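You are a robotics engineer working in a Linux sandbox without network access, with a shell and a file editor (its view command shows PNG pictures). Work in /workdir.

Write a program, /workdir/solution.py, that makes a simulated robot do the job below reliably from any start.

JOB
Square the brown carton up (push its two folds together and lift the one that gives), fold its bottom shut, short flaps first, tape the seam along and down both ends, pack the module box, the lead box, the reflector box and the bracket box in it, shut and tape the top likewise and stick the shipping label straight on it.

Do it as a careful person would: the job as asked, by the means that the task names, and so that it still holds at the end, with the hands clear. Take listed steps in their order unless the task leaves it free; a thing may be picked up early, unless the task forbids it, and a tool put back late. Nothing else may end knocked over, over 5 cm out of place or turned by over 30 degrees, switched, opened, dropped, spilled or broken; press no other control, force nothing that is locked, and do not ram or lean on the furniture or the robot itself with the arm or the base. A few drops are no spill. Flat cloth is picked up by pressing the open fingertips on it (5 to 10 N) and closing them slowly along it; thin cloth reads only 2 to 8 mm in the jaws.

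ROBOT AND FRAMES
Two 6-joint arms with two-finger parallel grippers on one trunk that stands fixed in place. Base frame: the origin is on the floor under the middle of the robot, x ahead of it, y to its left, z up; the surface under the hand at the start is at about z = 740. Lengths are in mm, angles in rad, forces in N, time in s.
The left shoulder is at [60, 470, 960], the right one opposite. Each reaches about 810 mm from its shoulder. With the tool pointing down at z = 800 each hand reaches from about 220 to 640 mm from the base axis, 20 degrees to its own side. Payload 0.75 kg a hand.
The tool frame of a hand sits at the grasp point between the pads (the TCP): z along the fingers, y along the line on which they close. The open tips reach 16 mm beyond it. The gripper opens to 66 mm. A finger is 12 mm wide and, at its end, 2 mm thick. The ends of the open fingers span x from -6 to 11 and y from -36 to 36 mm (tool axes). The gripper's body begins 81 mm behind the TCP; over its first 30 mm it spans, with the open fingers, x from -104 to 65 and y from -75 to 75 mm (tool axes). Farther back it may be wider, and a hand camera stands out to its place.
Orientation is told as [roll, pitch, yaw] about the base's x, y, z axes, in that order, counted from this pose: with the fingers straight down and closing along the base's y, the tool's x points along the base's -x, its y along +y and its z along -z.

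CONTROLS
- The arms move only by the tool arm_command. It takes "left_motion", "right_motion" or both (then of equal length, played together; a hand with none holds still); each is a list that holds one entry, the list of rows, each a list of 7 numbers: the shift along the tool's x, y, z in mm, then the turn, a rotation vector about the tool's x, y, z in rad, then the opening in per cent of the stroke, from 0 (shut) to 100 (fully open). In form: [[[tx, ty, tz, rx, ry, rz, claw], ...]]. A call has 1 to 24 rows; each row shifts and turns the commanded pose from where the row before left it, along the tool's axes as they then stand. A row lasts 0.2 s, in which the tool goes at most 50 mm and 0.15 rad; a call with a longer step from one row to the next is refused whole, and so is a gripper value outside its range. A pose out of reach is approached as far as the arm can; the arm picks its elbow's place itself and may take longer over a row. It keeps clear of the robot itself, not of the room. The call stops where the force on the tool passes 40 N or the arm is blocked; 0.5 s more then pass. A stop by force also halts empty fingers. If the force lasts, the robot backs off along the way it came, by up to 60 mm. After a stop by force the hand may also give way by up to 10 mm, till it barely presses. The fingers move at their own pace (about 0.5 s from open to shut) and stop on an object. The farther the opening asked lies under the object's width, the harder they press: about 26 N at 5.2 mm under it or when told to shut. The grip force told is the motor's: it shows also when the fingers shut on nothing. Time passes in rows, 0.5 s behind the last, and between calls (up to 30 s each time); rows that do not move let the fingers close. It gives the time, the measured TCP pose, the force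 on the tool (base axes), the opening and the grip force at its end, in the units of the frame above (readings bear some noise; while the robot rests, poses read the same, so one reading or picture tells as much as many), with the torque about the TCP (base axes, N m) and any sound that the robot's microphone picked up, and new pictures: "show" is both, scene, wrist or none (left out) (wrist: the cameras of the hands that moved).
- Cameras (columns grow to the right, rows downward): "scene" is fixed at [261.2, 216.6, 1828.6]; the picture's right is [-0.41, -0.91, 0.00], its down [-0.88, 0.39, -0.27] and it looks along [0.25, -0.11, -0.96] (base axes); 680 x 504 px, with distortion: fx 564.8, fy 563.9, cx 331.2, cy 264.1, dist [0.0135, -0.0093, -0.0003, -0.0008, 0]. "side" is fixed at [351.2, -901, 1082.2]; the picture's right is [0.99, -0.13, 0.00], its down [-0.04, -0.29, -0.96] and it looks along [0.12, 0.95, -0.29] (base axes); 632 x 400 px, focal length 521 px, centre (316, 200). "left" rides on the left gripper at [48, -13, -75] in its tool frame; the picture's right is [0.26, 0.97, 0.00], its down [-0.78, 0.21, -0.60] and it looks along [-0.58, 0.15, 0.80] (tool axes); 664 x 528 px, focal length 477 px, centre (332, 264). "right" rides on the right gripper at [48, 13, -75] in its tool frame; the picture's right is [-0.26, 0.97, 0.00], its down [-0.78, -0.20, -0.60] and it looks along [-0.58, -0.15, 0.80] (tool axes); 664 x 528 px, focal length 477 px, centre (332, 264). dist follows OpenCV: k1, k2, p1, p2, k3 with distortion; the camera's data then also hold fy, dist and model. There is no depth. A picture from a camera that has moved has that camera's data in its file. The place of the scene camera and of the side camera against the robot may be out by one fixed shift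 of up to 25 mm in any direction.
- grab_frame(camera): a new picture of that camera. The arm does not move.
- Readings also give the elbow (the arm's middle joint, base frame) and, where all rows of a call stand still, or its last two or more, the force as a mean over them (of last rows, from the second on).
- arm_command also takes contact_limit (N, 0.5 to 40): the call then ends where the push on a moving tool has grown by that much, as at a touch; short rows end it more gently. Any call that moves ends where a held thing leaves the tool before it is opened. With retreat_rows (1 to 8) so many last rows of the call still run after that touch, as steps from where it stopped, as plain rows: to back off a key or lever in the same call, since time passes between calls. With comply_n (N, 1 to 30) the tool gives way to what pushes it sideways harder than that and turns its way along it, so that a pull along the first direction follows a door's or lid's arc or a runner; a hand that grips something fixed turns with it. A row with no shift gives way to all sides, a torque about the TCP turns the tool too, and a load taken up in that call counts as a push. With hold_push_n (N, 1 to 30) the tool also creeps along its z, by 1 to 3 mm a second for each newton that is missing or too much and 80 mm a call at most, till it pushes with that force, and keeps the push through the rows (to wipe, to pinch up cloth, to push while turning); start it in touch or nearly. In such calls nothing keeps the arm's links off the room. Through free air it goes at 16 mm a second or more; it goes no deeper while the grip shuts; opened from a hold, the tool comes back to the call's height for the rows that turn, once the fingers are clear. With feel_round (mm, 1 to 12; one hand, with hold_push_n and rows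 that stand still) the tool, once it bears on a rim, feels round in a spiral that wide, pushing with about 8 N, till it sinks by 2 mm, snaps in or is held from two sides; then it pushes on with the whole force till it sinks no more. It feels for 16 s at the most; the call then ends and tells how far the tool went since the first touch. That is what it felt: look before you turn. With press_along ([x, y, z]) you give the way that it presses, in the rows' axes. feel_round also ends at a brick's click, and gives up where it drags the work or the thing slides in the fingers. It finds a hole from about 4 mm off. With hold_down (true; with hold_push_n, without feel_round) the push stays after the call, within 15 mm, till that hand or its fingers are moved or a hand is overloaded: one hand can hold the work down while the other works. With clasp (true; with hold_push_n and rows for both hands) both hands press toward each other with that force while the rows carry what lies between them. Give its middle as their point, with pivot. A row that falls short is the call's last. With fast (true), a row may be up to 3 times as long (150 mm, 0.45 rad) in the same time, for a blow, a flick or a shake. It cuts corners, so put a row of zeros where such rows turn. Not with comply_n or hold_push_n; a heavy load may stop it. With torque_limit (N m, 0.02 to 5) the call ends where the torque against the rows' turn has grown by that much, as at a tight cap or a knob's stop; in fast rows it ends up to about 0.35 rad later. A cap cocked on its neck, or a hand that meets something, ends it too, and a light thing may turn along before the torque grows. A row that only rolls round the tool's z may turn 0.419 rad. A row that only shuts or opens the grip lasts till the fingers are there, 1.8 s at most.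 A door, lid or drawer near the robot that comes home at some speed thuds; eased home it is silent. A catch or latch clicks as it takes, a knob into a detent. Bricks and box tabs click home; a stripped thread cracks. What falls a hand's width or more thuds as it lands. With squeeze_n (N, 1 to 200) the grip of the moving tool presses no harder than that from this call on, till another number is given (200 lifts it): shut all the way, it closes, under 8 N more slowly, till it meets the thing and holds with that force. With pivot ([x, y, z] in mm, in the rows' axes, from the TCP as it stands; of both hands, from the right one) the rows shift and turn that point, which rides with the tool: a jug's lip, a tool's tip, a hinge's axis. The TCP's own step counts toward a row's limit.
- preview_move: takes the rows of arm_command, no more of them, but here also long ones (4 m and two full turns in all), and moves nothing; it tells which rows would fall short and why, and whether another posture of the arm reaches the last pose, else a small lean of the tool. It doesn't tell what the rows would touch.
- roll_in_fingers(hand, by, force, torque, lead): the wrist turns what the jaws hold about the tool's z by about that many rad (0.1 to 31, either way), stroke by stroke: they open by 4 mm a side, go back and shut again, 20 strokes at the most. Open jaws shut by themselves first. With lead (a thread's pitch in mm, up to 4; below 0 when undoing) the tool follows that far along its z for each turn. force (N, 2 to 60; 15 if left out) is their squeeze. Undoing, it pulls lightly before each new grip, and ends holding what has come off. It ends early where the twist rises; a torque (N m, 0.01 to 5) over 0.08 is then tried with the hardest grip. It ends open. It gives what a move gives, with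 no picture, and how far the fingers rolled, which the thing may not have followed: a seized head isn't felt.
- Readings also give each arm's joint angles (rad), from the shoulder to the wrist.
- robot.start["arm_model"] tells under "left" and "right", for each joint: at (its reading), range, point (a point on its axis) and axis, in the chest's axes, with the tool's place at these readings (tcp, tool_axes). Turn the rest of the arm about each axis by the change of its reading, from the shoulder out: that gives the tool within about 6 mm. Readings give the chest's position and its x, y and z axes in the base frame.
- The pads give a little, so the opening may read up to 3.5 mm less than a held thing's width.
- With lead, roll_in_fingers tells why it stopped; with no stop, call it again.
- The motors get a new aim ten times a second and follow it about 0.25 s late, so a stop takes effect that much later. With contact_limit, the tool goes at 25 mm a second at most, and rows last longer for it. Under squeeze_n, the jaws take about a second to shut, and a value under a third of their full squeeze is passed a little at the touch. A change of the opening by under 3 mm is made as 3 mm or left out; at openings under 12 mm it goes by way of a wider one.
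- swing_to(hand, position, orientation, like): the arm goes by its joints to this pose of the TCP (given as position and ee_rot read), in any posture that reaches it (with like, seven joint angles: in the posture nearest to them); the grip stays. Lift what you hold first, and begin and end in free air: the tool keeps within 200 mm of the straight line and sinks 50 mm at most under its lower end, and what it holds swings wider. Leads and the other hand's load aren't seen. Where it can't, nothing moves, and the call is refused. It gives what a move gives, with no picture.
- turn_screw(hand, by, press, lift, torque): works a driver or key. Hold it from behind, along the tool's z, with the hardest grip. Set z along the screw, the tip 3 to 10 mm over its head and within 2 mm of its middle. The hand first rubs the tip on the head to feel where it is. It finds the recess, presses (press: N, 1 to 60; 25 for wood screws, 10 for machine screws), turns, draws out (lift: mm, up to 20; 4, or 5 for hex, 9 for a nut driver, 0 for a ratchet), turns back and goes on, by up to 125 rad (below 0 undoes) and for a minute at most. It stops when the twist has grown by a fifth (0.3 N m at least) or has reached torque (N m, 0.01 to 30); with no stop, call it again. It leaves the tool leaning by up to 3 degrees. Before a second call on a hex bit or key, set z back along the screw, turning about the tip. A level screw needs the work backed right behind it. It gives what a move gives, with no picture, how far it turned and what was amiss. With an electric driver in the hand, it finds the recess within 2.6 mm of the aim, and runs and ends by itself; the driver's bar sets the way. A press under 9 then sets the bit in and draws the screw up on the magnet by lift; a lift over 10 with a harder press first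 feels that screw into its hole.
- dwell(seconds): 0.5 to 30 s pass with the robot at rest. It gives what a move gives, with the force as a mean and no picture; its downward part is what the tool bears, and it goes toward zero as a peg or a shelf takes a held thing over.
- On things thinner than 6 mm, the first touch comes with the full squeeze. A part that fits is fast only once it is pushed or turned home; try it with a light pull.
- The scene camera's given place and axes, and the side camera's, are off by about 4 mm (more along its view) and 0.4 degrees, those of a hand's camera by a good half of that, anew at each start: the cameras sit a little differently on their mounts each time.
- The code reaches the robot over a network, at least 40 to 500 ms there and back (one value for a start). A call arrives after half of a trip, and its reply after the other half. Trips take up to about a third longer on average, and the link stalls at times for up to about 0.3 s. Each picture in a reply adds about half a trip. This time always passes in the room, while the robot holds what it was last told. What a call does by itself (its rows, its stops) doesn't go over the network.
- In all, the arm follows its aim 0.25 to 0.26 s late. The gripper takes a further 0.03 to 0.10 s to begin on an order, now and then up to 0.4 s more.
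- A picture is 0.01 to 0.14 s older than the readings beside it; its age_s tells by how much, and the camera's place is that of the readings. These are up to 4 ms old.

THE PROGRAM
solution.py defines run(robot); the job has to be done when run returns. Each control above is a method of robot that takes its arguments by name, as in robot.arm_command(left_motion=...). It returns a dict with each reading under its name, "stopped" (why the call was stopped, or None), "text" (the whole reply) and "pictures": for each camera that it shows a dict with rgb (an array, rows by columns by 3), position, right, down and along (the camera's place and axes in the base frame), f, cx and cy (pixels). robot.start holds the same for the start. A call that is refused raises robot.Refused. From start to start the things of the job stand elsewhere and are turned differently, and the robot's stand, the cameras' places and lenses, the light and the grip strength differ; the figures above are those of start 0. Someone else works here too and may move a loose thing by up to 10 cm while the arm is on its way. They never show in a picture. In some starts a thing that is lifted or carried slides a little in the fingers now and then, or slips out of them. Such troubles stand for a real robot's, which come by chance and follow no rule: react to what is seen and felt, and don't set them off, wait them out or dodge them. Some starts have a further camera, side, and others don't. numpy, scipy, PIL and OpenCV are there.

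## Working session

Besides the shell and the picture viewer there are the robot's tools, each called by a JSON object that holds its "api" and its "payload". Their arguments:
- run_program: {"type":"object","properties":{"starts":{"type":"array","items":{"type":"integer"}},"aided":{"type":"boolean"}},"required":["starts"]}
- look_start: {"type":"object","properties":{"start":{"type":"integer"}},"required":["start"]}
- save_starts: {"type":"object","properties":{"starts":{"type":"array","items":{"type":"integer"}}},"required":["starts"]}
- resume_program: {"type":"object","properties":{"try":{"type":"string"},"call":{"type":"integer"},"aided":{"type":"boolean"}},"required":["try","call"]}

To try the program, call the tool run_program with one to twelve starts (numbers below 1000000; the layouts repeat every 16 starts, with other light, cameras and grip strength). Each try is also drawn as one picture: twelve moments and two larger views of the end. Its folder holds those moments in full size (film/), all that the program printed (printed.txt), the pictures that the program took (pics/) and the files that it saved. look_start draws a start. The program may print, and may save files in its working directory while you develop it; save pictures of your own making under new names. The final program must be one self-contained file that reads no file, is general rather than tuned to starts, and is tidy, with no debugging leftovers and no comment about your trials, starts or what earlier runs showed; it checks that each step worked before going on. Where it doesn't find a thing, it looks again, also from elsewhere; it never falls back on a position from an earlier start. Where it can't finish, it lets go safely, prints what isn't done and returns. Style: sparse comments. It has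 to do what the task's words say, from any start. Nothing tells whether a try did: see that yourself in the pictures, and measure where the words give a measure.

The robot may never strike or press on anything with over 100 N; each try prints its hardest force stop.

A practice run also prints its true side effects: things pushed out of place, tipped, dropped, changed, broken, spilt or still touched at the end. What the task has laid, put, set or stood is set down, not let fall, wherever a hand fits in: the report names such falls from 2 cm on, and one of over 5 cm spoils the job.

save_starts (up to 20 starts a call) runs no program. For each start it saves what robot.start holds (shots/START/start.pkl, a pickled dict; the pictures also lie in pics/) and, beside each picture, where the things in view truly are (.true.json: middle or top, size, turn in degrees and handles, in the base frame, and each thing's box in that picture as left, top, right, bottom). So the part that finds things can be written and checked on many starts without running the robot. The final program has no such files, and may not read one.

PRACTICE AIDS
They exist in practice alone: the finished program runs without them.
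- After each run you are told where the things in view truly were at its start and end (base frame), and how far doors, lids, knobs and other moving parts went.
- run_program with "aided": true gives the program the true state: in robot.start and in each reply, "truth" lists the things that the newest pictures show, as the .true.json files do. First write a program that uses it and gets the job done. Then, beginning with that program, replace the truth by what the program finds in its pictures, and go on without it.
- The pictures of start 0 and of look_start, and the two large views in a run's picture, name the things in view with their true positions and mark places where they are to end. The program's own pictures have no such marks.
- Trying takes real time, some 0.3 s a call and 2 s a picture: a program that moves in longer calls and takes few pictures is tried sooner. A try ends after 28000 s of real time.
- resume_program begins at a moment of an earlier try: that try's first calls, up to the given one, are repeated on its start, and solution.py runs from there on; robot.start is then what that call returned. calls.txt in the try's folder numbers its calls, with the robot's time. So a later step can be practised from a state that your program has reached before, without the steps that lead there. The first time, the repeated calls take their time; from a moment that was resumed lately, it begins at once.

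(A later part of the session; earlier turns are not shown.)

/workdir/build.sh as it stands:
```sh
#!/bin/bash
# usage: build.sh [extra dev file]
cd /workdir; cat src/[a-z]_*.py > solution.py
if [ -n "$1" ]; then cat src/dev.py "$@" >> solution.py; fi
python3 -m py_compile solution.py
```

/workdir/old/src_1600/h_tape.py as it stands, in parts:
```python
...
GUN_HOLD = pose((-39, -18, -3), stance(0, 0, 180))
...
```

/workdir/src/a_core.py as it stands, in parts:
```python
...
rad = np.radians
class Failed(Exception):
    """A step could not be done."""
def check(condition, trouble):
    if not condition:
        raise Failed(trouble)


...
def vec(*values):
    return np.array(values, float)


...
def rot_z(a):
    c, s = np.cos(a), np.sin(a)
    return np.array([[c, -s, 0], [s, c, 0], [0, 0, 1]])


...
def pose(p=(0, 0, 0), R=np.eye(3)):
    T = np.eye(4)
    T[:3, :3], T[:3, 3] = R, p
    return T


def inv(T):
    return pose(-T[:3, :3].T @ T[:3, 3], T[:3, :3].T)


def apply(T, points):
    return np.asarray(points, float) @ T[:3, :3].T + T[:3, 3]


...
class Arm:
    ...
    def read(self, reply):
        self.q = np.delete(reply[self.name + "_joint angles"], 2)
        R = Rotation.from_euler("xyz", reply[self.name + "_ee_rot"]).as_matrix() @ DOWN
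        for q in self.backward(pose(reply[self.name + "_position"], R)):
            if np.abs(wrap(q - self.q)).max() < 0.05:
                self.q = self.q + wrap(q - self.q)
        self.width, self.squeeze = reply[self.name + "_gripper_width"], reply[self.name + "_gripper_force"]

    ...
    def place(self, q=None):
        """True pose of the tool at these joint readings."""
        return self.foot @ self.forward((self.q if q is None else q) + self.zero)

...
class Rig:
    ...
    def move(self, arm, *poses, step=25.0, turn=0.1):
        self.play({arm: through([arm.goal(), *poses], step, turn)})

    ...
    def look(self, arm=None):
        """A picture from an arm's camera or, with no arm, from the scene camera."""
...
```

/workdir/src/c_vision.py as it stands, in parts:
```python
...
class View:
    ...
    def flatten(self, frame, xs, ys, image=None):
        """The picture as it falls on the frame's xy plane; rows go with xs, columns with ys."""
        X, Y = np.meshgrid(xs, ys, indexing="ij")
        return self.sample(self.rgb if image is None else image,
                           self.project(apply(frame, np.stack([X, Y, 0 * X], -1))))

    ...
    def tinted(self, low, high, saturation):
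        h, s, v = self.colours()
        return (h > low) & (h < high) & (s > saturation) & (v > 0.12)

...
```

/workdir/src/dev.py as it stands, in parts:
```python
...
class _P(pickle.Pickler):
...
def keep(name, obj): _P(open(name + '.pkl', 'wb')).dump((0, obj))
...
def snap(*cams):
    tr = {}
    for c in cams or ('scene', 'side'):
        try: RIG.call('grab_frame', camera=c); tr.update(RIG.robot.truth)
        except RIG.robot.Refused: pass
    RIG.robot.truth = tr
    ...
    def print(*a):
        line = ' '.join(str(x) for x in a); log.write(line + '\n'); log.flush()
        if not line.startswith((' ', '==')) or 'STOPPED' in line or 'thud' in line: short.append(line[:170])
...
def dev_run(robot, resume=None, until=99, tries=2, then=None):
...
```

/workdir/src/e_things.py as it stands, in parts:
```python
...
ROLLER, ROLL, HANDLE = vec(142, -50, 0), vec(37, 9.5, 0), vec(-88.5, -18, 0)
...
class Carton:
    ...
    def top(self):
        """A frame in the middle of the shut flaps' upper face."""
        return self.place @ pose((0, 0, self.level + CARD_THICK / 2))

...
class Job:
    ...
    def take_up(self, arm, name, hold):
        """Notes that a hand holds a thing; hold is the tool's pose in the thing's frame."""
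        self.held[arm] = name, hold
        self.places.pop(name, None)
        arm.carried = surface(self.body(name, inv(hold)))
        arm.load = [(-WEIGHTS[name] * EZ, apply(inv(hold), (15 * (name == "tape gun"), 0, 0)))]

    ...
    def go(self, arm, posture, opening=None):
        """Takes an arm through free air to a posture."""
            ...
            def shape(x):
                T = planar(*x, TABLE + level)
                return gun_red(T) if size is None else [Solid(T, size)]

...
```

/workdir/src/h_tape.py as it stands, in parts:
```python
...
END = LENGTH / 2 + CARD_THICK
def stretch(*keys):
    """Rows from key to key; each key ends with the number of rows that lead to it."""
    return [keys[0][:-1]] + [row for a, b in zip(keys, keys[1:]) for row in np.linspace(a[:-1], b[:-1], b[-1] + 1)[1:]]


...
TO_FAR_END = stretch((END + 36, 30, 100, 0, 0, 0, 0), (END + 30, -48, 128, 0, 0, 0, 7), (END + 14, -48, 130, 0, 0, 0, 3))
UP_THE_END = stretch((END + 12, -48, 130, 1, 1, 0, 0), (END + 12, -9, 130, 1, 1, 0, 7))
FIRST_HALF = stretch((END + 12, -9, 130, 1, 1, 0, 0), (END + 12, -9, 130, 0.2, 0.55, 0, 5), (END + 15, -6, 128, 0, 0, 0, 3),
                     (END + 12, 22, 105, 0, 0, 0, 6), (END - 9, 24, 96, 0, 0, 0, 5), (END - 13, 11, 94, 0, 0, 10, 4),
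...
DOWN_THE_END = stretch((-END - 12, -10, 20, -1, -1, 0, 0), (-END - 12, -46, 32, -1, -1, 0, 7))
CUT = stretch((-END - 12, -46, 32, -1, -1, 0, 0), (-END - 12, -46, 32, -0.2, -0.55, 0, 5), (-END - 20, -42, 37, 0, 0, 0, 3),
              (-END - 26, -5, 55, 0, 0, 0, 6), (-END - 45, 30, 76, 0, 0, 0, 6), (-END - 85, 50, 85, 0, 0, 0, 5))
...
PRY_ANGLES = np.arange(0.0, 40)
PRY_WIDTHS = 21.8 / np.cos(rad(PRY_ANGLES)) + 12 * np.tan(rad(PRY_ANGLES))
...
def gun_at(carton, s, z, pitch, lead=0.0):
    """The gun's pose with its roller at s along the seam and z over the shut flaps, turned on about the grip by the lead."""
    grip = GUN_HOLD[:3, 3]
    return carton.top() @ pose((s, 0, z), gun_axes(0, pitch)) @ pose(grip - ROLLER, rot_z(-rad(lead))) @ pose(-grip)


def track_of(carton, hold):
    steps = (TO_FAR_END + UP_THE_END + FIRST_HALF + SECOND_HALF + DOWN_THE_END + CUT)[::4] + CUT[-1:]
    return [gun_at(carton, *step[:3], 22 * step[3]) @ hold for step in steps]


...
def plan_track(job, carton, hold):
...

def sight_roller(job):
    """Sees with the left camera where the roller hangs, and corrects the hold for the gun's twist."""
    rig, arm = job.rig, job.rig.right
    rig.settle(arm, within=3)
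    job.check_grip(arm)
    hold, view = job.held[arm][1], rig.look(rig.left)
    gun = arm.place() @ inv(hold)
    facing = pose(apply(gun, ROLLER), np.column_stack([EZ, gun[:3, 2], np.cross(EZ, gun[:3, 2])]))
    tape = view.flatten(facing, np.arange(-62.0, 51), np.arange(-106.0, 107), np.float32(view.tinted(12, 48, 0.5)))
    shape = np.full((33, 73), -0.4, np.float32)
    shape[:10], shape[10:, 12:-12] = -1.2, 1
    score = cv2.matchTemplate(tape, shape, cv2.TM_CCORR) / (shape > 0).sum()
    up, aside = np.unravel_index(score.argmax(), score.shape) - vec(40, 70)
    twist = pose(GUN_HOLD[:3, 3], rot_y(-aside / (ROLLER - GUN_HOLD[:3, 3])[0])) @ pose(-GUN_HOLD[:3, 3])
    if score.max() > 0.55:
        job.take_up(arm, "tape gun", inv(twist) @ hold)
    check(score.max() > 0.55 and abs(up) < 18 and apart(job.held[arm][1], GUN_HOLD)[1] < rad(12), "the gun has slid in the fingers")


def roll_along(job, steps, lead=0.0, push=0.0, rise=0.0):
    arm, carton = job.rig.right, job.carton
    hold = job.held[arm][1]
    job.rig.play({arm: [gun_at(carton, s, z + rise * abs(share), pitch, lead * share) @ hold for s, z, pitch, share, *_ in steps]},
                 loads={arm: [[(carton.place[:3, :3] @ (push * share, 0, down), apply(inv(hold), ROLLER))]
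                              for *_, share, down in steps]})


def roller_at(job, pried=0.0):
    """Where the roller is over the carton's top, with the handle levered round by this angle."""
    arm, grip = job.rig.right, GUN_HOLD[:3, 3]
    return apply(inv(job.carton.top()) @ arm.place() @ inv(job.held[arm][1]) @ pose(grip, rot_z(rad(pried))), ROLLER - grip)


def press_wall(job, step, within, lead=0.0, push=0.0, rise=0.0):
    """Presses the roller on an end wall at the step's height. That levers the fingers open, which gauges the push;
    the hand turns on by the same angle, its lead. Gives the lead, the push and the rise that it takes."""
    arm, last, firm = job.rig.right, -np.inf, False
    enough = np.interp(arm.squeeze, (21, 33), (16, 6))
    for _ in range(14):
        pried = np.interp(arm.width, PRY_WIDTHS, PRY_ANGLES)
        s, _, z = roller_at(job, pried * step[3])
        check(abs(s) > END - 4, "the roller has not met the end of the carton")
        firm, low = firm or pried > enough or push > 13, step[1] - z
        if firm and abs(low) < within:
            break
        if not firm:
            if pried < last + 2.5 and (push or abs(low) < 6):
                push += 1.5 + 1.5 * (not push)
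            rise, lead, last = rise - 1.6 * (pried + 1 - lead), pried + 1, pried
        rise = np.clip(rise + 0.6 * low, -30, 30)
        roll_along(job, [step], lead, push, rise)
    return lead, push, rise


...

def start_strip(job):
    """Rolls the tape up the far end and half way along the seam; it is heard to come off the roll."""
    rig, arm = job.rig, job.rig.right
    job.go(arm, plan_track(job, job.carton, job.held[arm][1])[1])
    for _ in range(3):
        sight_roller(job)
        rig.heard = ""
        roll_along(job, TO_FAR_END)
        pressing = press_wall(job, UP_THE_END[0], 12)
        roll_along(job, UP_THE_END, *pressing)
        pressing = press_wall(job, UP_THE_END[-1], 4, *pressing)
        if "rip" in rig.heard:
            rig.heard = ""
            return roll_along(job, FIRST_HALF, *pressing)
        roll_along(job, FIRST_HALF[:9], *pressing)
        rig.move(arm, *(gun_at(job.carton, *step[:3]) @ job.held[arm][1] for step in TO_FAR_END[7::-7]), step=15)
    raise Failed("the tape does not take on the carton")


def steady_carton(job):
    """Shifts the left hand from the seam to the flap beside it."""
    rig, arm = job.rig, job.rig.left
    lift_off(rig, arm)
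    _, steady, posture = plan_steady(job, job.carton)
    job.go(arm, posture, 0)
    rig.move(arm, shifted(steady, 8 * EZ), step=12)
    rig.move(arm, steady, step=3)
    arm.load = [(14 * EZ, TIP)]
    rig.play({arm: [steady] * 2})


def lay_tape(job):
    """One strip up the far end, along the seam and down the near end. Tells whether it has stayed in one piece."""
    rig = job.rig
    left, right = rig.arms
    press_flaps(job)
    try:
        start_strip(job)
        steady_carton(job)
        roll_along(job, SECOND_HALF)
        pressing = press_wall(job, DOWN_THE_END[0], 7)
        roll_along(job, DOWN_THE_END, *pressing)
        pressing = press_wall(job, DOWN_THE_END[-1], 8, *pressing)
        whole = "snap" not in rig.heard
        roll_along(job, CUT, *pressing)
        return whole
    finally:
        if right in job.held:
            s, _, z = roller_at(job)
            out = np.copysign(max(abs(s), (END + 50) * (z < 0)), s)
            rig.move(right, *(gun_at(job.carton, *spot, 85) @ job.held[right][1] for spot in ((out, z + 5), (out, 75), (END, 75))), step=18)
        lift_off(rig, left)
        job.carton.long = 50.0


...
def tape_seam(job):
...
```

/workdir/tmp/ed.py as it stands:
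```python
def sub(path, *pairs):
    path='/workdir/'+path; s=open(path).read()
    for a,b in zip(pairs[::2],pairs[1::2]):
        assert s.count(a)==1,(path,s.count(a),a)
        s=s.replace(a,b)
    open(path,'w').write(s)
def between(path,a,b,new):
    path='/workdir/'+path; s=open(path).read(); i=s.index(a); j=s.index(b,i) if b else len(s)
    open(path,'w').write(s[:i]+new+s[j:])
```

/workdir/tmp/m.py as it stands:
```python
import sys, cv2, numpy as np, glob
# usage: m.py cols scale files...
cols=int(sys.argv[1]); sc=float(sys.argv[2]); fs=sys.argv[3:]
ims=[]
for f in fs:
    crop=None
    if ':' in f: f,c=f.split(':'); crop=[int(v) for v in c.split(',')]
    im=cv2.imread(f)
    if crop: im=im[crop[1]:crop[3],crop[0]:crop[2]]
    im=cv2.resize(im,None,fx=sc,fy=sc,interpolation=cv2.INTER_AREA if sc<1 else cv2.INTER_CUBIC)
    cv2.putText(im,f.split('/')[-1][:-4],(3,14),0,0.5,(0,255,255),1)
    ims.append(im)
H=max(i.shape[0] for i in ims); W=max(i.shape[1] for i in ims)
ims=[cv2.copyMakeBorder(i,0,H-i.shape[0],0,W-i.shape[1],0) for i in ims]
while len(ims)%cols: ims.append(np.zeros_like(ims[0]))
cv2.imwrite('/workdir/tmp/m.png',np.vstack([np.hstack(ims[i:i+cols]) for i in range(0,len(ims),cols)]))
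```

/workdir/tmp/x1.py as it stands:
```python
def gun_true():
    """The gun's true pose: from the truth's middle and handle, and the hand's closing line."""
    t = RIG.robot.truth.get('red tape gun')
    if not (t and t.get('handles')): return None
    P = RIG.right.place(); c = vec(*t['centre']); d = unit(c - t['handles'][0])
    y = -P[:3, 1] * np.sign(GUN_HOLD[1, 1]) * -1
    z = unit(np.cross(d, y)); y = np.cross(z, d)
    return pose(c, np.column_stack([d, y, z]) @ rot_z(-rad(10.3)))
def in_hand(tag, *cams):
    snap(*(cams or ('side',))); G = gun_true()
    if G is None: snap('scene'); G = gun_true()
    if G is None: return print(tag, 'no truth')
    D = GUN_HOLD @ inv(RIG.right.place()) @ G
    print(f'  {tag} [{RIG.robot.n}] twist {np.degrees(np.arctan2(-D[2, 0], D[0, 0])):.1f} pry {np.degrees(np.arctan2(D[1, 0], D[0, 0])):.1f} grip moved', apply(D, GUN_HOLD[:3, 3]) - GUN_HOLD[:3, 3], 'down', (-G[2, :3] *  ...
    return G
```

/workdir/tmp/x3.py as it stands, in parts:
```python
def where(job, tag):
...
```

```bash
cd /workdir
cat > tmp/p.py <<'EOF'
exec(open('tmp/ed.py').read())
between('src/h_tape.py', 'FIRST_HALF = stretch(', 'CUT = stretch(', '''OFF_THE_END = stretch((END + 12, -9, 130, 1, 1, 0, 0), (END + 12, -9, 130, 0.2, 0.55, 0, 5), (END + 15, -2, 128, 0, 0, 0, 3),
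                      (END + 14, 38, 105, 0, 0, 0, 7))
ONTO_THE_TOP = stretch((END + 8, 38, 103, 0, 0, 0, 0), (END - 16, 36, 96, 0, 0, 0, 5), (END - 16, 16, 94, 0, 0, 0, 5),
                       (END - 16, 11, 94, 0, 0, 10, 4))
FIRST_HALF = stretch((END - 22, 11, 94, 0, 0, 10, 0), (0, 11, 88, 0, 0, 10, 15))
SECOND_HALF = stretch((-5, 11, 88, 0, 0, 10, 0), (-END + 20, 11, 86, 0, 0, 10, 14), (-END + 3, 11, 86, 0, 0, 9, 6),
                      (-END + 3, 20, 86, 0, 0, 0, 3), (-END - 12, 24, 60, 0, 0, 0, 6), (-END - 24, 12, 30, 0, 0, 0, 7),
                      (-END - 22, -13, 20, 0, 0, 0, 4), (-END - 14, -13, 20, 0, 0, 0, 2))
DOWN_THE_END = stretch((-END - 12, -13, 20, -1, -1, 0, 0), (-END - 12, -46, 32, -1, -1, 0, 6))
''')
sub('src/h_tape.py', 'UP_THE_END + FIRST_HALF +', 'UP_THE_END + OFF_THE_END + FIRST_HALF +',
'''def roll_along(job, steps, lead=0.0, push=0.0, rise=0.0):
''', '''def roll_along(job, steps, lead=0.0, push=0.0, rise=0.0, shift=0.0):
''', 'gun_at(carton, s, z + rise * abs(share)', 'gun_at(carton, s + shift, z + rise * abs(share)',
'''def roller_at(job, pried=0.0):
    """Where the roller is over the carton's top, with the handle levered round by this angle."""
    arm, grip = job.rig.right, GUN_HOLD[:3, 3]
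    return apply(inv(job.carton.top()) @ arm.place() @ inv(job.held[arm][1]) @ pose(grip, rot_z(rad(pried))), ROLLER - grip)
''', '''def pry_of(arm):
    return np.interp(arm.width, PRY_WIDTHS, PRY_ANGLES)


def roller_at(job, way=0):
    """Where the roller is over the carton's top; way tells which way round the handle may be levered."""
    arm, grip = job.rig.right, GUN_HOLD[:3, 3]
    gun = arm.place() @ inv(job.held[arm][1]) @ pose(grip, rot_z(rad(way * pry_of(arm))))
    return apply(inv(job.carton.top()) @ gun, ROLLER - grip)
''', '''        pried = np.interp(arm.width, PRY_WIDTHS, PRY_ANGLES)
        s, _, z = roller_at(job, pried * step[3])
''', '''        pried, (s, _, z) = pry_of(arm), roller_at(job, step[3])
''', '(21, 33), (16, 6))', '(21, 33), (13, 5))')
between('src/h_tape.py', 'def start_strip(', 'def steady_carton(', '''def start_strip(job):
    """Rolls the tape up the far end, where it is heard to come off the roll. Tells how far out that end was felt."""
    rig, arm = job.rig, job.rig.right
    job.go(arm, plan_track(job, job.carton, job.held[arm][1])[1])
    for harder in (0, 4, 8):
        sight_roller(job)
        rig.heard = ""
        roll_along(job, TO_FAR_END)
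        pressing = press_wall(job, UP_THE_END[0], 12, harder)
        roll_along(job, UP_THE_END, *pressing)
        pressing = press_wall(job, UP_THE_END[-1], 4, harder, *pressing)
        stuck, out = "rip" in rig.heard, roller_at(job, 1)[0] - UP_THE_END[-1][0]
        rig.heard = ""
        roll_along(job, OFF_THE_END[:None if stuck else 8], *pressing)
        if stuck:
            return out
        rig.move(arm, *(gun_at(job.carton, *step[:3]) @ job.held[arm][1] for step in TO_FAR_END[7::-7]), step=15)
    raise Failed("the tape does not take on the carton")


def land_roller(job, out):
    """Sets the roller on the top just behind the edge, and corrects the hold for the gun's creep along its handle."""
    arm = job.rig.right
    for farther in (2, 10):
        roll_along(job, ONTO_THE_TOP, shift=min(out, 0) + 2 - farther)
        s, _, z = roller_at(job, 1)
        if z > -2 and s < END + out - 3:
            return job.take_up(arm, "tape gun", pose((11 - z, 0, 0)) @ job.held[arm][1])
        roll_along(job, OFF_THE_END[8:])
    raise Failed("the roller has not got on to the carton")


''')
sub('src/h_tape.py', '        start_strip(job)\n', '        land_roller(job, start_strip(job))\n        roll_along(job, FIRST_HALF)\n',
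 'def press_wall(job, step, within, lead', 'def press_wall(job, step, within, harder=0, lead', '(13, 5))', '(13, 5)) + harder',
 'DOWN_THE_END[-1], 8, *pressing', 'DOWN_THE_END[-1], 8, 0, *pressing')
EOF
python3 tmp/p.py
cat > tmp/x4.py <<'EOF'
_roll = roll_along
def roll_along(job, steps, *p, **k):
    arm = job.rig.right
    _roll(job, steps, *p, **k)
    print(f'    {vec(*steps[-1][:3]).round().astype(int)} {np.round(p, 1)} {k or ""} pry {pry_of(arm):.1f} at', roller_at(job, np.sign(steps[-1][0] + 50)).round())
    if len(steps) > 1:
        h = RIG.heard; where(job, ''); RIG.heard = h
def f(job): tape_seam(job); print('OK'); snap('side')
EOF
cat > tmp/r.py <<'EOF'
def run(robot): dev_run(robot, '078_start2/ck_06_fold_long_flaps.pkl', until=6, tries=1, then=f)
EOF
./build.sh tmp/x1.py tmp/x3.py tmp/x4.py tmp/r.py
```

```text
(no output)
```

{"api": "resume_program", "payload": {"try": "078_start2", "call": 223, "aided": true}}

```text
start 2: the program ran to its end; ended at 757 s after 58 calls; force stops 0; side effects: wp gun is still touched; picture: runs/102_start2/film.png
truly, at the start (base frame, mm): brown carton middle [434.0, 128.0, 742.0], turned -108.0 degrees; module box middle [379.0, 539.0, 758.0], turned 88.0 degrees; brown carton inside top [391.0, 142.0, 818.0], turned -108.0 degrees; lead box middle [351.0, 355.0, 755.0], turned -70.0 degrees; reflector box middle [652.0, 462.0, 751.0], turned 18.0 degrees; bracket box middle [300.0, -324.0, 756.0], turned 22.0 degrees; shipping label middle [594.0, 327.0, 815.0], turned -119.0 degrees; brown carton back bottom flap middle [304.0, 12.0, 751.0], turned to 0.0 degrees (shut 90.0, open 0.0); brown carton right bottom flap middle [297.0, -23.0, 744.0], turned to -0.0 degrees (shut 90.0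, open 0.0); brown carton back wall middle [388.0, -15.0, 751.0], turned to 178.0 degrees (shut 90.0, open 0.0); brown carton front bottom flap middle [349.0, 155.0, 742.0], turned to 0.0 degrees (shut 90.0, open 0.0); brown carton left bottom flap middle [364.0, 187.0, 748.0], turned to 0.0 degrees (shut 90.0, open 0.0); brown carton back top flap middle [473.0, -42.0, 751.0], turned to 0.0 degrees (shut 90.0, open 0.0); brown carton left wall middle [445.0, 162.0, 748.0], turned to 2.0 degrees (shut 90.0, open 0.0); brown carton front top flap middle [519.0, 101.0, 742.0], turned to 0.0 degrees (shut 90.0, open 0.0); brown carton left top flap middle [525.0, 136.0, 748.0], turned to 0.0 degrees (shut 90.0, open 0.0)
truly, at the end (base frame, mm): module box middle [379.0, 539.0, 758.0], turned 88.0 degrees; brown carton inside top [378.0, -12.0, 911.0], turned -30.0 degrees; lead box middle [351.0, 355.0, 755.0], turned -70.0 degrees; reflector box middle [652.0, 462.0, 751.0], turned 18.0 degrees; bracket box middle [300.0, -324.0, 756.0], turned 22.0 degrees; shipping label middle [594.0, 327.0, 815.0], turned -119.0 degrees; brown carton left bottom flap middle [316.0, 23.0, 913.0], turned to 90.1 degrees (shut 90.0, open 0.0); red tape gun middle [514.0, -92.0, 1120.0], turned -15.0 degrees; brown carton left wall middle [283.0, 43.0, 866.0], turned to 87.9 degrees (shut 90.0, open 0.0); brown carton front bottom flap middle [358.0, -45.0, 917.0], turned to 90.3 degrees (shut 90.0, open 0.0); brown carton back bottom flap middle [402.0, 19.0, 917.0], turned to 90.3 degrees (shut 90.0, open 0.0); brown carton back wall middle [421.0, 52.0, 866.0], turned to 92.1 degrees (shut 90.0, open 0.0); brown carton right bottom flap middle [444.0, -49.0, 913.0], turned to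 90.1 degrees (shut 90.0, open 0.0); brown carton left top flap middle [283.0, 43.0, 782.0], turned to -0.3 degrees (shut 90.0, open 0.0); brown carton back top flap middle [421.0, 51.0, 778.0], turned to 0.6 degrees (shut 90.0, open 0.0); brown carton right wall middle [477.0, -69.0, 866.0], turned to 87.9 degrees (shut 90.0, open 0.0)
truly, parts that move: brown carton back bottom flap turns from 90 (shut) to 0 (open) degrees: 0 at the start, 0 to 90.3 on the way, 90.3 at the end; brown carton right bottom flap turns from 90 (shut) to 0 (open) degrees: -0 at the start, -0 to 90.2 on the way, 90.1 at the end; brown carton back wall turns from 90 (shut) to 0 (open) degrees: 178 at the start, 91.9 to 178 on the way, 92.1 at the end; brown carton front bottom flap turns from 90 (shut) to 0 (open) degrees: 0 at the start, 0 to 90.3 on the way, 90.3 at the end; brown carton left bottom flap turns from 90 (shut) to 0 (open) degrees: 0 at the start, 0 to 90.2 on the way, 90.1 at the end; brown carton back top flap turns from 90 (shut) to 0 (open) degrees: 0 at the start, -0.1 to 0.6 on the way, 0.6 at the end; brown carton left wall turns from 90 (shut) to 0 (open) degrees: 2 at the start, 2 to 88.1 on the way, 87.9 at the end; brown carton front top flap turns from 90 (shut) to 0 (open) degrees: 0 at the start, 0 to 0 on the way, 0 at the end
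 [385. -16.] az -31 177 th 90 short 88 long 70 | true [([338.0, -79.0, 866.0], -30.0, 90)]
  glance [235] | true [379. -14. 866.] az -30 axis [   0    0 -100] th 88 bb=53 fb=53 lb=88 rb=88
  glance [248] | true [379. -14. 866.] az -30 axis [   0    0 -100] th 88 bb=53 fb=53 lb=88 rb=88
    [127 -48 130] []  pry 0.5 at [130.  -1. -46.]
   [254] pry 0.5 true roller [132.  -2. -48.] by readings [135.   0. -45.] w 21.9 F [10.5, 3.3, -6.5]
    [125 -48 130] [ 1.5  0.  -3.4]  pry 0.5 at [123.  -1. -49.]
    [125 -48 130] [ 1.5  3.  -2.9]  pry 0.5 at [122.  -0. -50.]
    [125 -48 130] [ 1.5  4.5 -2. ]  pry 0.9 at [122.  -2. -52.]
    [125 -48 130] [ 1.9  6.  -0.3]  pry 2.7 at [122.  -0. -55.]
    [125 -48 130] [3.7 7.5 1.1]  pry 6.1 at [124.  -0. -57.]
    [125 -48 130] [7.1 7.5 1.1]  pry 9.5 at [124.   0. -55.]
    [125 -48 130] [10.5  7.5  0.1]  pry 12.2 at [124.   1. -55.]
    [125 -48 130] [13.2  7.5 -0.2]  pry 14.4 at [125.   1. -55.]
   #263 arm_command: heard: rip
    [125  -9 130] [13.2  7.5 -0.2]  pry 14.4 at [123.  -1. -21.]
   [264] pry 15.2 true roller [126.  -1. -27.] by readings [103.  -0.  16.] w 25.6 F [2.9, -2.4, -9.9]
    [125  -9 130] [13.2  7.5  7.2]  pry 14.4 at [123.  -2. -14.]
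   #266 arm_command: heard: rip
    [125  -9 130] [13.2  7.5 10.3]  pry 14.4 at [123.  -2. -11.]
    [127  38 105] [13.2  7.5 10.3]  pry 0.5 at [128.  -1.  33.]
   [268] pry 0.5 true roller [129.  13.  19.] by readings [133.   0.  33.] w 21.9 F [12.1, 4.1, -4.8]
   #269 arm_command: heard: rip, rip
    [97 11 94] [] {'shift': np.float64(-2.1494241718104092)} pry 12.2 at [129.  -1.   0.]
   [270] pry -11.4 true roller [57.  0. 10.] by readings [97.  1.  7.] w 24.9 F [1.8, 0.3, 6.9]
   #271 arm_command: heard: rip
    [127  38 105] []  pry 0.5 at [128.  -1.  34.]
   [272] pry -0.1 true roller [127.   6.  21.] by readings [133.  -0.  34.] w 21.9 F [12.5, 4.3, -4.8]
   #273 arm_command: heard: rip, rip
    [97 11 94] [] {'shift': np.float64(-10.14942417181041)} pry 11.5 at [118.  -0.   2.]
   [274] pry -11.5 true roller [49. -2. 11.] by readings [88.  1.  8.] w 24.7 F [3.1, -0.4, 7.9]
    [127  38 105] []  pry 0.5 at [128.   0.  32.]
   [276] pry 0.1 true roller [127.   5.  19.] by readings [133.   1.  33.] w 21.9 F [13.1, 4.2, -5.1]
GAVE UP Failed('the roller has not got on to the carton') ['tape_seam:2400', 'lay_tape:2342', 'land_roller:2321']
== ck_failed: call 279 t 757 cpu 2
end [281] | true [380. -13. 866.] az -30 axis [   0    0 -100] th 88 bb=90 fb=90 lb=90 rb=90
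```

```bash
cd /workdir && cat > tmp/p.py <<'EOF'
exec(open('tmp/ed.py').read())
between('src/h_tape.py', '                      (END + 14, 38, 105, 0, 0, 0, 7))', 'SECOND_HALF = ', '''                      (END + 14, 42, 103, 0, 0, 0, 7))
ONTO_THE_TOP = stretch((END + 8, 42, 100, 0, 0, 0, 0), (END - 16, 38, 84, 0, 0, 0, 6), (END - 16, 18, 81, 0, 0, 0, 5),
                       (END - 16, 13, 81, 0, 0, 9, 4))
FIRST_HALF = stretch((END - 22, 11, 83, 0, 0, 10, 0), (END - 40, 11, 88, 0, 0, 10, 3), (0, 11, 88, 0, 0, 10, 12))
''')
sub('src/h_tape.py', '''        s, _, z = roller_at(job, 1)
        if z > -2 and s < END + out - 3:
''', '''        z = roller_at(job)[2]
        if z > -2 and pry_of(arm) < 8:
''', '''    for farther in (2, 10):
        roll_along(job, ONTO_THE_TOP, shift=min(out, 0) + 2 - farther)
''', '''    for farther in (0, 8):
        roll_along(job, ONTO_THE_TOP, shift=min(out, 0) - farther)
''')
EOF
python3 tmp/p.py
./build.sh tmp/x1.py tmp/x3.py tmp/x4.py tmp/r.py
```

```text
(no output)
```

{"api": "resume_program", "payload": {"try": "078_start2", "call": 223, "aided": true}}

```text
start 2: the program ran to its end; ended at 833 s after 102 calls; force stops 0; side effects: none; picture: runs/103_start2/film.png
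truly, at the start (base frame, mm): brown carton middle [434.0, 128.0, 742.0], turned -108.0 degrees; module box middle [379.0, 539.0, 758.0], turned 88.0 degrees; brown carton inside top [391.0, 142.0, 818.0], turned -108.0 degrees; lead box middle [351.0, 355.0, 755.0], turned -70.0 degrees; reflector box middle [652.0, 462.0, 751.0], turned 18.0 degrees; bracket box middle [300.0, -324.0, 756.0], turned 22.0 degrees; shipping label middle [594.0, 327.0, 815.0], turned -119.0 degrees; brown carton back bottom flap middle [304.0, 12.0, 751.0], turned to 0.0 degrees (shut 90.0, open 0.0); brown carton right bottom flap middle [297.0, -23.0, 744.0], turned to -0.0 degrees (shut 90.0, open 0.0); brown carton back wall middle [388.0, -15.0, 751.0], turned to 178.0 degrees (shut 90.0, open 0.0); brown carton front bottom flap middle [349.0, 155.0, 742.0], turned to 0.0 degrees (shut 90.0, open 0.0); brown carton left bottom flap middle [364.0, 187.0, 748.0], turned to 0.0 degrees (shut 90.0, open 0.0); brown carton back top flap middle [473.0, -42.0, 751.0], turned to 0.0 degrees (shut 90.0, open 0.0); brown carton left wall middle [445.0, 162.0, 748.0], turned to 2.0 degrees (shut 90.0, open 0.0); brown carton front top flap middle [519.0, 101.0, 742.0], turned to 0.0 degrees (shut 90.0, open 0.0); brown carton left top flap middle [525.0, 136.0, 748.0], turned to 0.0 degrees (shut 90.0, open 0.0)
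truly, at the end (base frame, mm): brown carton middle [339.0, -78.0, 866.0], turned -30.0 degrees; module box middle [379.0, 539.0, 758.0], turned 88.0 degrees; brown carton inside top [378.0, -12.0, 911.0], turned -30.0 degrees; lead box middle [351.0, 355.0, 755.0], turned -70.0 degrees; reflector box middle [652.0, 462.0, 751.0], turned 18.0 degrees; bracket box middle [300.0, -324.0, 756.0], turned 22.0 degrees; shipping label middle [594.0, 327.0, 815.0], turned -119.0 degrees; brown carton left wall middle [283.0, 43.0, 866.0], turned to 87.8 degrees (shut 90.0, open 0.0); brown carton right wall middle [477.0, -69.0, 866.0], turned to 87.8 degrees (shut 90.0, open 0.0); brown carton left bottom flap middle [316.0, 23.0, 913.0], turned to 90.0 degrees (shut 90.0, open 0.0); brown carton right bottom flap middle [444.0, -49.0, 913.0], turned to 90.0 degrees (shut 90.0, open 0.0); red tape gun middle [523.0, -207.0, 769.0], turned 2.0 degrees; brown carton front bottom flap middle [358.0, -45.0, 917.0], turned to 90.3 degrees (shut 90.0, open 0.0); brown carton back bottom flap middle [402.0, 19.0, 917.0], turned to 90.3 degrees (shut 90.0, open 0.0); brown carton left top flap middle [283.0, 43.0, 782.0], turned to -0.3 degrees (shut 90.0, open 0.0); brown carton right top flap middle [477.0, -70.0, 782.0], turned to -0.0 degrees (shut 90.0, open 0.0)
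truly, parts that move: brown carton back bottom flap turns from 90 (shut) to 0 (open) degrees: 0 at the start, 0 to 90.3 on the way, 90.3 at the end; brown carton right bottom flap turns from 90 (shut) to 0 (open) degrees: -0 at the start, -0 to 90.4 on the way, 90 at the end; brown carton back wall turns from 90 (shut) to 0 (open) degrees: 178 at the start, 91.9 to 178 on the way, 92.2 at the end; brown carton front bottom flap turns from 90 (shut) to 0 (open) degrees: 0 at the start, 0 to 90.4 on the way, 90.3 at the end; brown carton left bottom flap turns from 90 (shut) to 0 (open) degrees: 0 at the start, 0 to 90.2 on the way, 90 at the end; brown carton back top flap turns from 90 (shut) to 0 (open) degrees: 0 at the start, -0.7 to 0.8 on the way, 0.8 at the end; brown carton left wall turns from 90 (shut) to 0 (open) degrees: 2 at the start, 2 to 88.1 on the way, 87.8 at the end; brown carton front top flap turns from 90 (shut) to 0 (open) degrees: 0 at the start, 0 to 0 on the way, 0 at the end
6.  0.7]  pry 1.9 at [120.  -1. -54.]
    [125 -48 130] [2.9 7.5 2.7]  pry 3.6 at [120.  -0. -54.]
    [125 -48 130] [4.6 9.  3.5]  pry 6.9 at [121.   1. -57.]
    [125 -48 130] [7.9 9.  3.4]  pry 10.9 at [122.   1. -57.]
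    [125 -48 130] [11.9  9.   2.5]  pry 14.4 at [122.   2. -56.]
   #261 arm_command: heard: rip
    [125  -9 130] [11.9  9.   2.5]  pry 15.0 at [122.  -0. -22.]
   [262] pry 16.2 true roller [127.   8. -28.] by readings [100.   1.  17.] w 25.8 F [4.3, -1.9, -9.9]
    [125  -9 130] [11.9  9.  10.5]  pry 15.0 at [122.   1. -14.]
    [125  -9 130] [11.9  9.  13.4]  pry 15.0 at [122.   0. -12.]
    [127  42 103] [11.9  9.  13.4]  pry 0.5 at [127.  -0.  37.]
   [266] pry 1.7 true roller [133.  13.  30.] by readings [132.   1.  38.] w 21.9 F [11.6, 5.4, -4.7]
   #267 arm_command: heard: rip
    [97 13 81] [] {'shift': np.float64(-3.235554144743503)} pry 0.5 at [94.  2. 17.]
   [268] pry 0.4 true roller [98. 15. 12.] by readings [98.  3. 17.] w 21.9 F [2.2, 1.3, 12.8]
   #269 arm_command: heard: rip, rip, rip
    [ 0 11 88] []  pry 0.5 at [ 6. -1. 11.]
   [270] pry 0.3 true roller [ 9.  9. 12.] by readings [11.  1. 11.] w 21.9 F [7.5, 4.8, 5.4]
   #281 arm_command: heard: rip, rip, rip
    [-127  -13   20] []  pry 0.5 at [-129.   -1.  -15.]
   [283] pry 0.2 true roller [-128.   -2.  -12.] by readings [-122.    1.  -13.] w 21.9 F [-0.8, 9.1, -6.6]
    [-125  -13   20] [ 1.5  0.  -1.3]  pry 0.5 at [-126.   -1.  -14.]
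    [-125  -13   20] [ 1.5  3.  -0.8]  pry 0.9 at [-125.   -1.  -14.]
    [-125  -13   20] [ 1.9  4.5 -0.7]  pry 3.6 at [-125.   -2.  -20.]
    [-125  -13   20] [ 4.6  4.5 -0.7]  pry 6.9 at [-126.   -1.  -22.]
   #288 arm_command: heard: rip
    [-125  -13   20] [ 7.9  4.5 -0.6]  pry 9.5 at [-126.   -0.  -22.]
    [-125  -13   20] [10.5  4.5  0.5]  pry 12.9 at [-128.   -0.  -23.]
   #290 arm_command: heard: rip
    [-125  -13   20] [13.9  4.5  0.8]  pry 14.1 at [-127.   -1.  -17.]
   #291 arm_command: heard: rip
    [-125  -46   32] [13.9  4.5  0.8]  pry 14.1 at [-127.   -1.  -50.]
   [292] pry -14.2 true roller [-126.   -5.  -51.] by readings [-94.   1. -14.] w 25.5 F [-4.8, 13.1, -9.5]
   #294 arm_command: heard: snap
    [-198   50   85] [13.9  4.5  0.8]  pry 5.3 at [-216.   -1.   46.]
   [295] pry -4.8 true roller [-211.   13.   44.] by readings [-194.    1.   44.] w 23.0 F [-0.8, 1.1, -9.6]
  survey [312] [385. -15.] az -31 177 th 90 short 88 long 83 | true [([339.0, -78.0, 866.0], -30.0, 90)] tape gun [ 527.5 -205.9    0.7]
OK
```

```bash
cd /workdir && cat > tmp/x5.py <<'EOF'
_land = land_roller
def land_roller(job, out):
    snap('left'); keep('mid', (job, job.rig.look(job.rig.left))); where(job, 'lifted'); _land(job, out); keep('mid2', (job, job.rig.look(job.rig.left))); where(job, 'landed')
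    raise Failed('stop')
def f(job): tape_seam(job)
EOF
./build.sh tmp/x1.py tmp/x3.py tmp/x5.py tmp/r.py
```

```text
(no output)
```

{"api": "resume_program", "payload": {"try": "078_start2", "call": 223, "aided": true}}

```text
start 2: the program ran to its end; ended at 744 s after 50 calls; force stops 0; side effects: wp gun is still touched; picture: runs/104_start2/film.png
truly, at the start (base frame, mm): brown carton middle [434.0, 128.0, 742.0], turned -108.0 degrees; module box middle [379.0, 539.0, 758.0], turned 88.0 degrees; brown carton inside top [391.0, 142.0, 818.0], turned -108.0 degrees; lead box middle [351.0, 355.0, 755.0], turned -70.0 degrees; reflector box middle [652.0, 462.0, 751.0], turned 18.0 degrees; bracket box middle [300.0, -324.0, 756.0], turned 22.0 degrees; shipping label middle [594.0, 327.0, 815.0], turned -119.0 degrees; brown carton back bottom flap middle [304.0, 12.0, 751.0], turned to 0.0 degrees (shut 90.0, open 0.0); brown carton right bottom flap middle [297.0, -23.0, 744.0], turned to -0.0 degrees (shut 90.0, open 0.0); brown carton back wall middle [388.0, -15.0, 751.0], turned to 178.0 degrees (shut 90.0, open 0.0); brown carton front bottom flap middle [349.0, 155.0, 742.0], turned to 0.0 degrees (shut 90.0, open 0.0); brown carton left bottom flap middle [364.0, 187.0, 748.0], turned to 0.0 degrees (shut 90.0, open 0.0); brown carton back top flap middle [473.0, -42.0, 751.0], turned to 0.0 degrees (shut 90.0, open 0.0); brown carton left wall middle [445.0, 162.0, 748.0], turned to 2.0 degrees (shut 90.0, open 0.0); brown carton front top flap middle [519.0, 101.0, 742.0], turned to 0.0 degrees (shut 90.0, open 0.0); brown carton left top flap middle [525.0, 136.0, 748.0], turned to 0.0 degrees (shut 90.0, open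 0.0)
truly, at the end (base frame, mm): brown carton middle [339.0, -78.0, 866.0], turned -30.0 degrees; module box middle [379.0, 539.0, 758.0], turned 88.0 degrees; brown carton inside top [378.0, -12.0, 911.0], turned -30.0 degrees; lead box middle [351.0, 355.0, 755.0], turned -70.0 degrees; reflector box middle [652.0, 462.0, 751.0], turned 18.0 degrees; bracket box middle [300.0, -324.0, 756.0], turned 22.0 degrees; shipping label middle [594.0, 327.0, 815.0], turned -119.0 degrees; red tape gun middle [513.0, -93.0, 1141.0], turned -2.0 degrees; brown carton left bottom flap middle [316.0, 24.0, 913.0], turned to 89.7 degrees (shut 90.0, open 0.0); brown carton left wall middle [284.0, 44.0, 866.0], turned to 88.0 degrees (shut 90.0, open 0.0); brown carton front bottom flap middle [359.0, -45.0, 917.0], turned to 90.0 degrees (shut 90.0, open 0.0); brown carton back bottom flap middle [402.0, 19.0, 917.0], turned to 90.0 degrees (shut 90.0, open 0.0); brown carton back wall middle [421.0, 52.0, 866.0], turned to 92.0 degrees (shut 90.0, open 0.0); brown carton right bottom flap middle [444.0, -49.0, 913.0], turned to 89.7 degrees (shut 90.0, open 0.0); brown carton left top flap middle [284.0, 44.0, 782.0], turned to -0.3 degrees (shut 90.0, open 0.0); brown carton back top flap middle [421.0, 52.0, 778.0], turned to 1.2 degrees (shut 90.0, open 0.0)
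truly, parts that move: brown carton back bottom flap turns from 90 (shut) to 0 (open) degrees: 0 at the start, 0 to 90.3 on the way, 90 at the end; brown carton right bottom flap turns from 90 (shut) to 0 (open) degrees: -0 at the start, -0 to 90.4 on the way, 89.7 at the end; brown carton back wall turns from 90 (shut) to 0 (open) degrees: 178 at the start, 91.9 to 178 on the way, 92 at the end; brown carton front bottom flap turns from 90 (shut) to 0 (open) degrees: 0 at the start, 0 to 90.3 on the way, 90 at the end; brown carton left bottom flap turns from 90 (shut) to 0 (open) degrees: 0 at the start, 0 to 90.2 on the way, 89.7 at the end; brown carton back top flap turns from 90 (shut) to 0 (open) degrees: 0 at the start, -0.3 to 1.2 on the way, 1.2 at the end; brown carton left wall turns from 90 (shut) to 0 (open) degrees: 2 at the start, 2 to 88.1 on the way, 88 at the end; brown carton front top flap turns from 90 (shut) to 0 (open) degrees: 0 at the start, 0 to 0 on the way, 0 at the end
  survey [230] [385. -16.] az -31 177 th 90 short 88 long 70 | true [([338.0, -79.0, 866.0], -30.0, 90)]
  glance [235] | true [379. -14. 866.] az -30 axis [   0    0 -100] th 88 bb=53 fb=53 lb=88 rb=88
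  glance [245] | true [379. -14. 866.] az -30 axis [   0    0 -100] th 88 bb=53 fb=53 lb=88 rb=88
   #259 arm_command: heard: rip
  lifted [265] pry 1.2 true roller [131.  10.  33.] by readings [132.   1.  39.] w 21.9 F [12.8, 5.0, -4.5]
   #266 arm_command: heard: rip
  landed [268] pry 0.6 true roller [99. 11. 12.] by readings [99.  3. 11.] w 21.9 F [2.6, 3.8, 11.8]
GAVE UP Failed('stop') ['tape_seam:2400', 'lay_tape:2342', 'land_roller:2923']
== ck_failed: call 271 t 744 cpu 2
end [273] | true [380. -13. 866.] az -30 axis [   0    0 -100] th 88 bb=90 fb=90 lb=90 rb=90
```

```bash
cd /workdir && cat tmp/lib.py; python3 tmp/m.py 3 0.7 $(ls runs/104_start2/pics/*left.png | tail -4 | sed -n '1p;3p;4p')
```

```text
import glob
for _f in sorted(glob.glob('/workdir/src/[a-z]_*.py')) + ['/workdir/src/dev.py']: exec(compile(open(_f).read(), _f, 'exec'))
def bgr(a): return np.clip(a, 0, 255).astype(np.uint8)[..., ::-1].copy()
def show(ims, cols, sc=1):
    ims=[cv2.resize(i,None,fx=sc,fy=sc,interpolation=cv2.INTER_AREA) for i in ims]
    H=max(i.shape[0] for i in ims); W=max(i.shape[1] for i in ims)
    ims=[cv2.copyMakeBorder(i,0,H-i.shape[0],0,W-i.shape[1],0) for i in ims]
    while len(ims)%cols: ims.append(np.zeros_like(ims[0]))
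    cv2.imwrite('/workdir/tmp/m.png',np.vstack([np.hstack(ims[i:i+cols]) for i in range(0,len(ims),cols)]))
def load_view(job, path, opening=None):
    """A stored picture as Rig.look would give it."""
    from PIL import Image
    path = path if path.startswith('/') else '/workdir/runs/' + path
    pic = json.load(open(path[:-4] + '.json')); pic['rgb'] = np.asarray(Image.open(path).convert('RGB'))
    name = path[:-4].split('_')[-1]; arm = dict(left=job.rig.left, right=job.rig.right).get(name)
    old = Rig.call; Rig.call = lambda *a, **k: dict(pictures={name: pic})
    try: v = job.rig.look(arm)
    finally: Rig.call = old
    if opening is not None: v.opening = opening
    return v
def overlay(view, solids, mask=None, hidden=None, colour=(0, 255, 0)):
    im = bgr(view.rgb)
    if hidden is not None: im[hidden] = im[hidden] // 2 + (60, 0, 0)
    if mask is not None: cv2.drawContours(im, cv2.findContours(np.uint8(mask), cv2.RETR_LIST, cv2.CHAIN_APPROX_NONE)[0], -1, (0, 0, 255), 1)
    cv2.drawContours(im, cv2.findContours(np.uint8(view.shade(solids)), cv2.RETR_LIST, cv2.CHAIN_APPROX_NONE)[0], -1, colour, 1)
    return im
```

View /workdir/tmp/m.png

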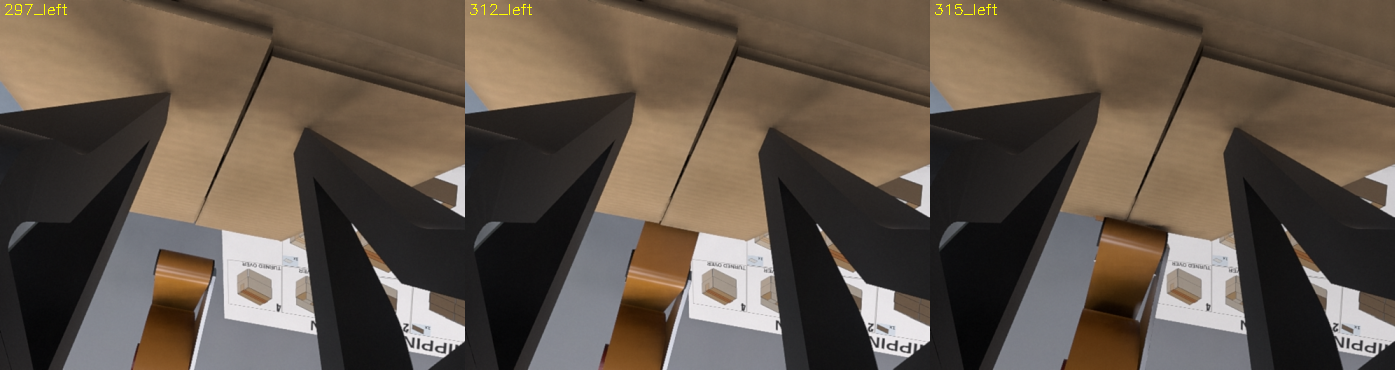

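```bash
cd /workdir && cat > tmp/p.py <<'EOF'
exec(open('tmp/ed.py').read())
sub('src/h_tape.py', 'def sight_roller(job):', 'def sight_roller(job, loose_end=True):',
'''    tape = view.flatten(facing, np.arange(-62.0, 51), np.arange(-106.0, 107), np.float32(view.tinted(12, 48, 0.5)))
''', '''    leeway = 40.0 * loose_end
    tape = view.flatten(facing, np.arange(-22 - leeway, 11 + leeway), np.arange(-106.0, 107), np.float32(view.tinted(12, 48, 0.5)))
''', 'shape[:10], shape[10:, 12:-12] = -1.2, 1', 'shape[:10], shape[10:, 12:-12] = -1.2 * loose_end, 1', '- vec(40, 70)', '- vec(leeway, 70)',
'''    arm = job.rig.right
    for farther in (0, 8):
''', '''    arm = job.rig.right
    sight_roller(job, loose_end=False)
    for farther in (0, 8):
''')
EOF
python3 tmp/p.py
./build.sh tmp/x1.py tmp/x3.py tmp/x4.py tmp/r.py
```

```text
(no output)
```

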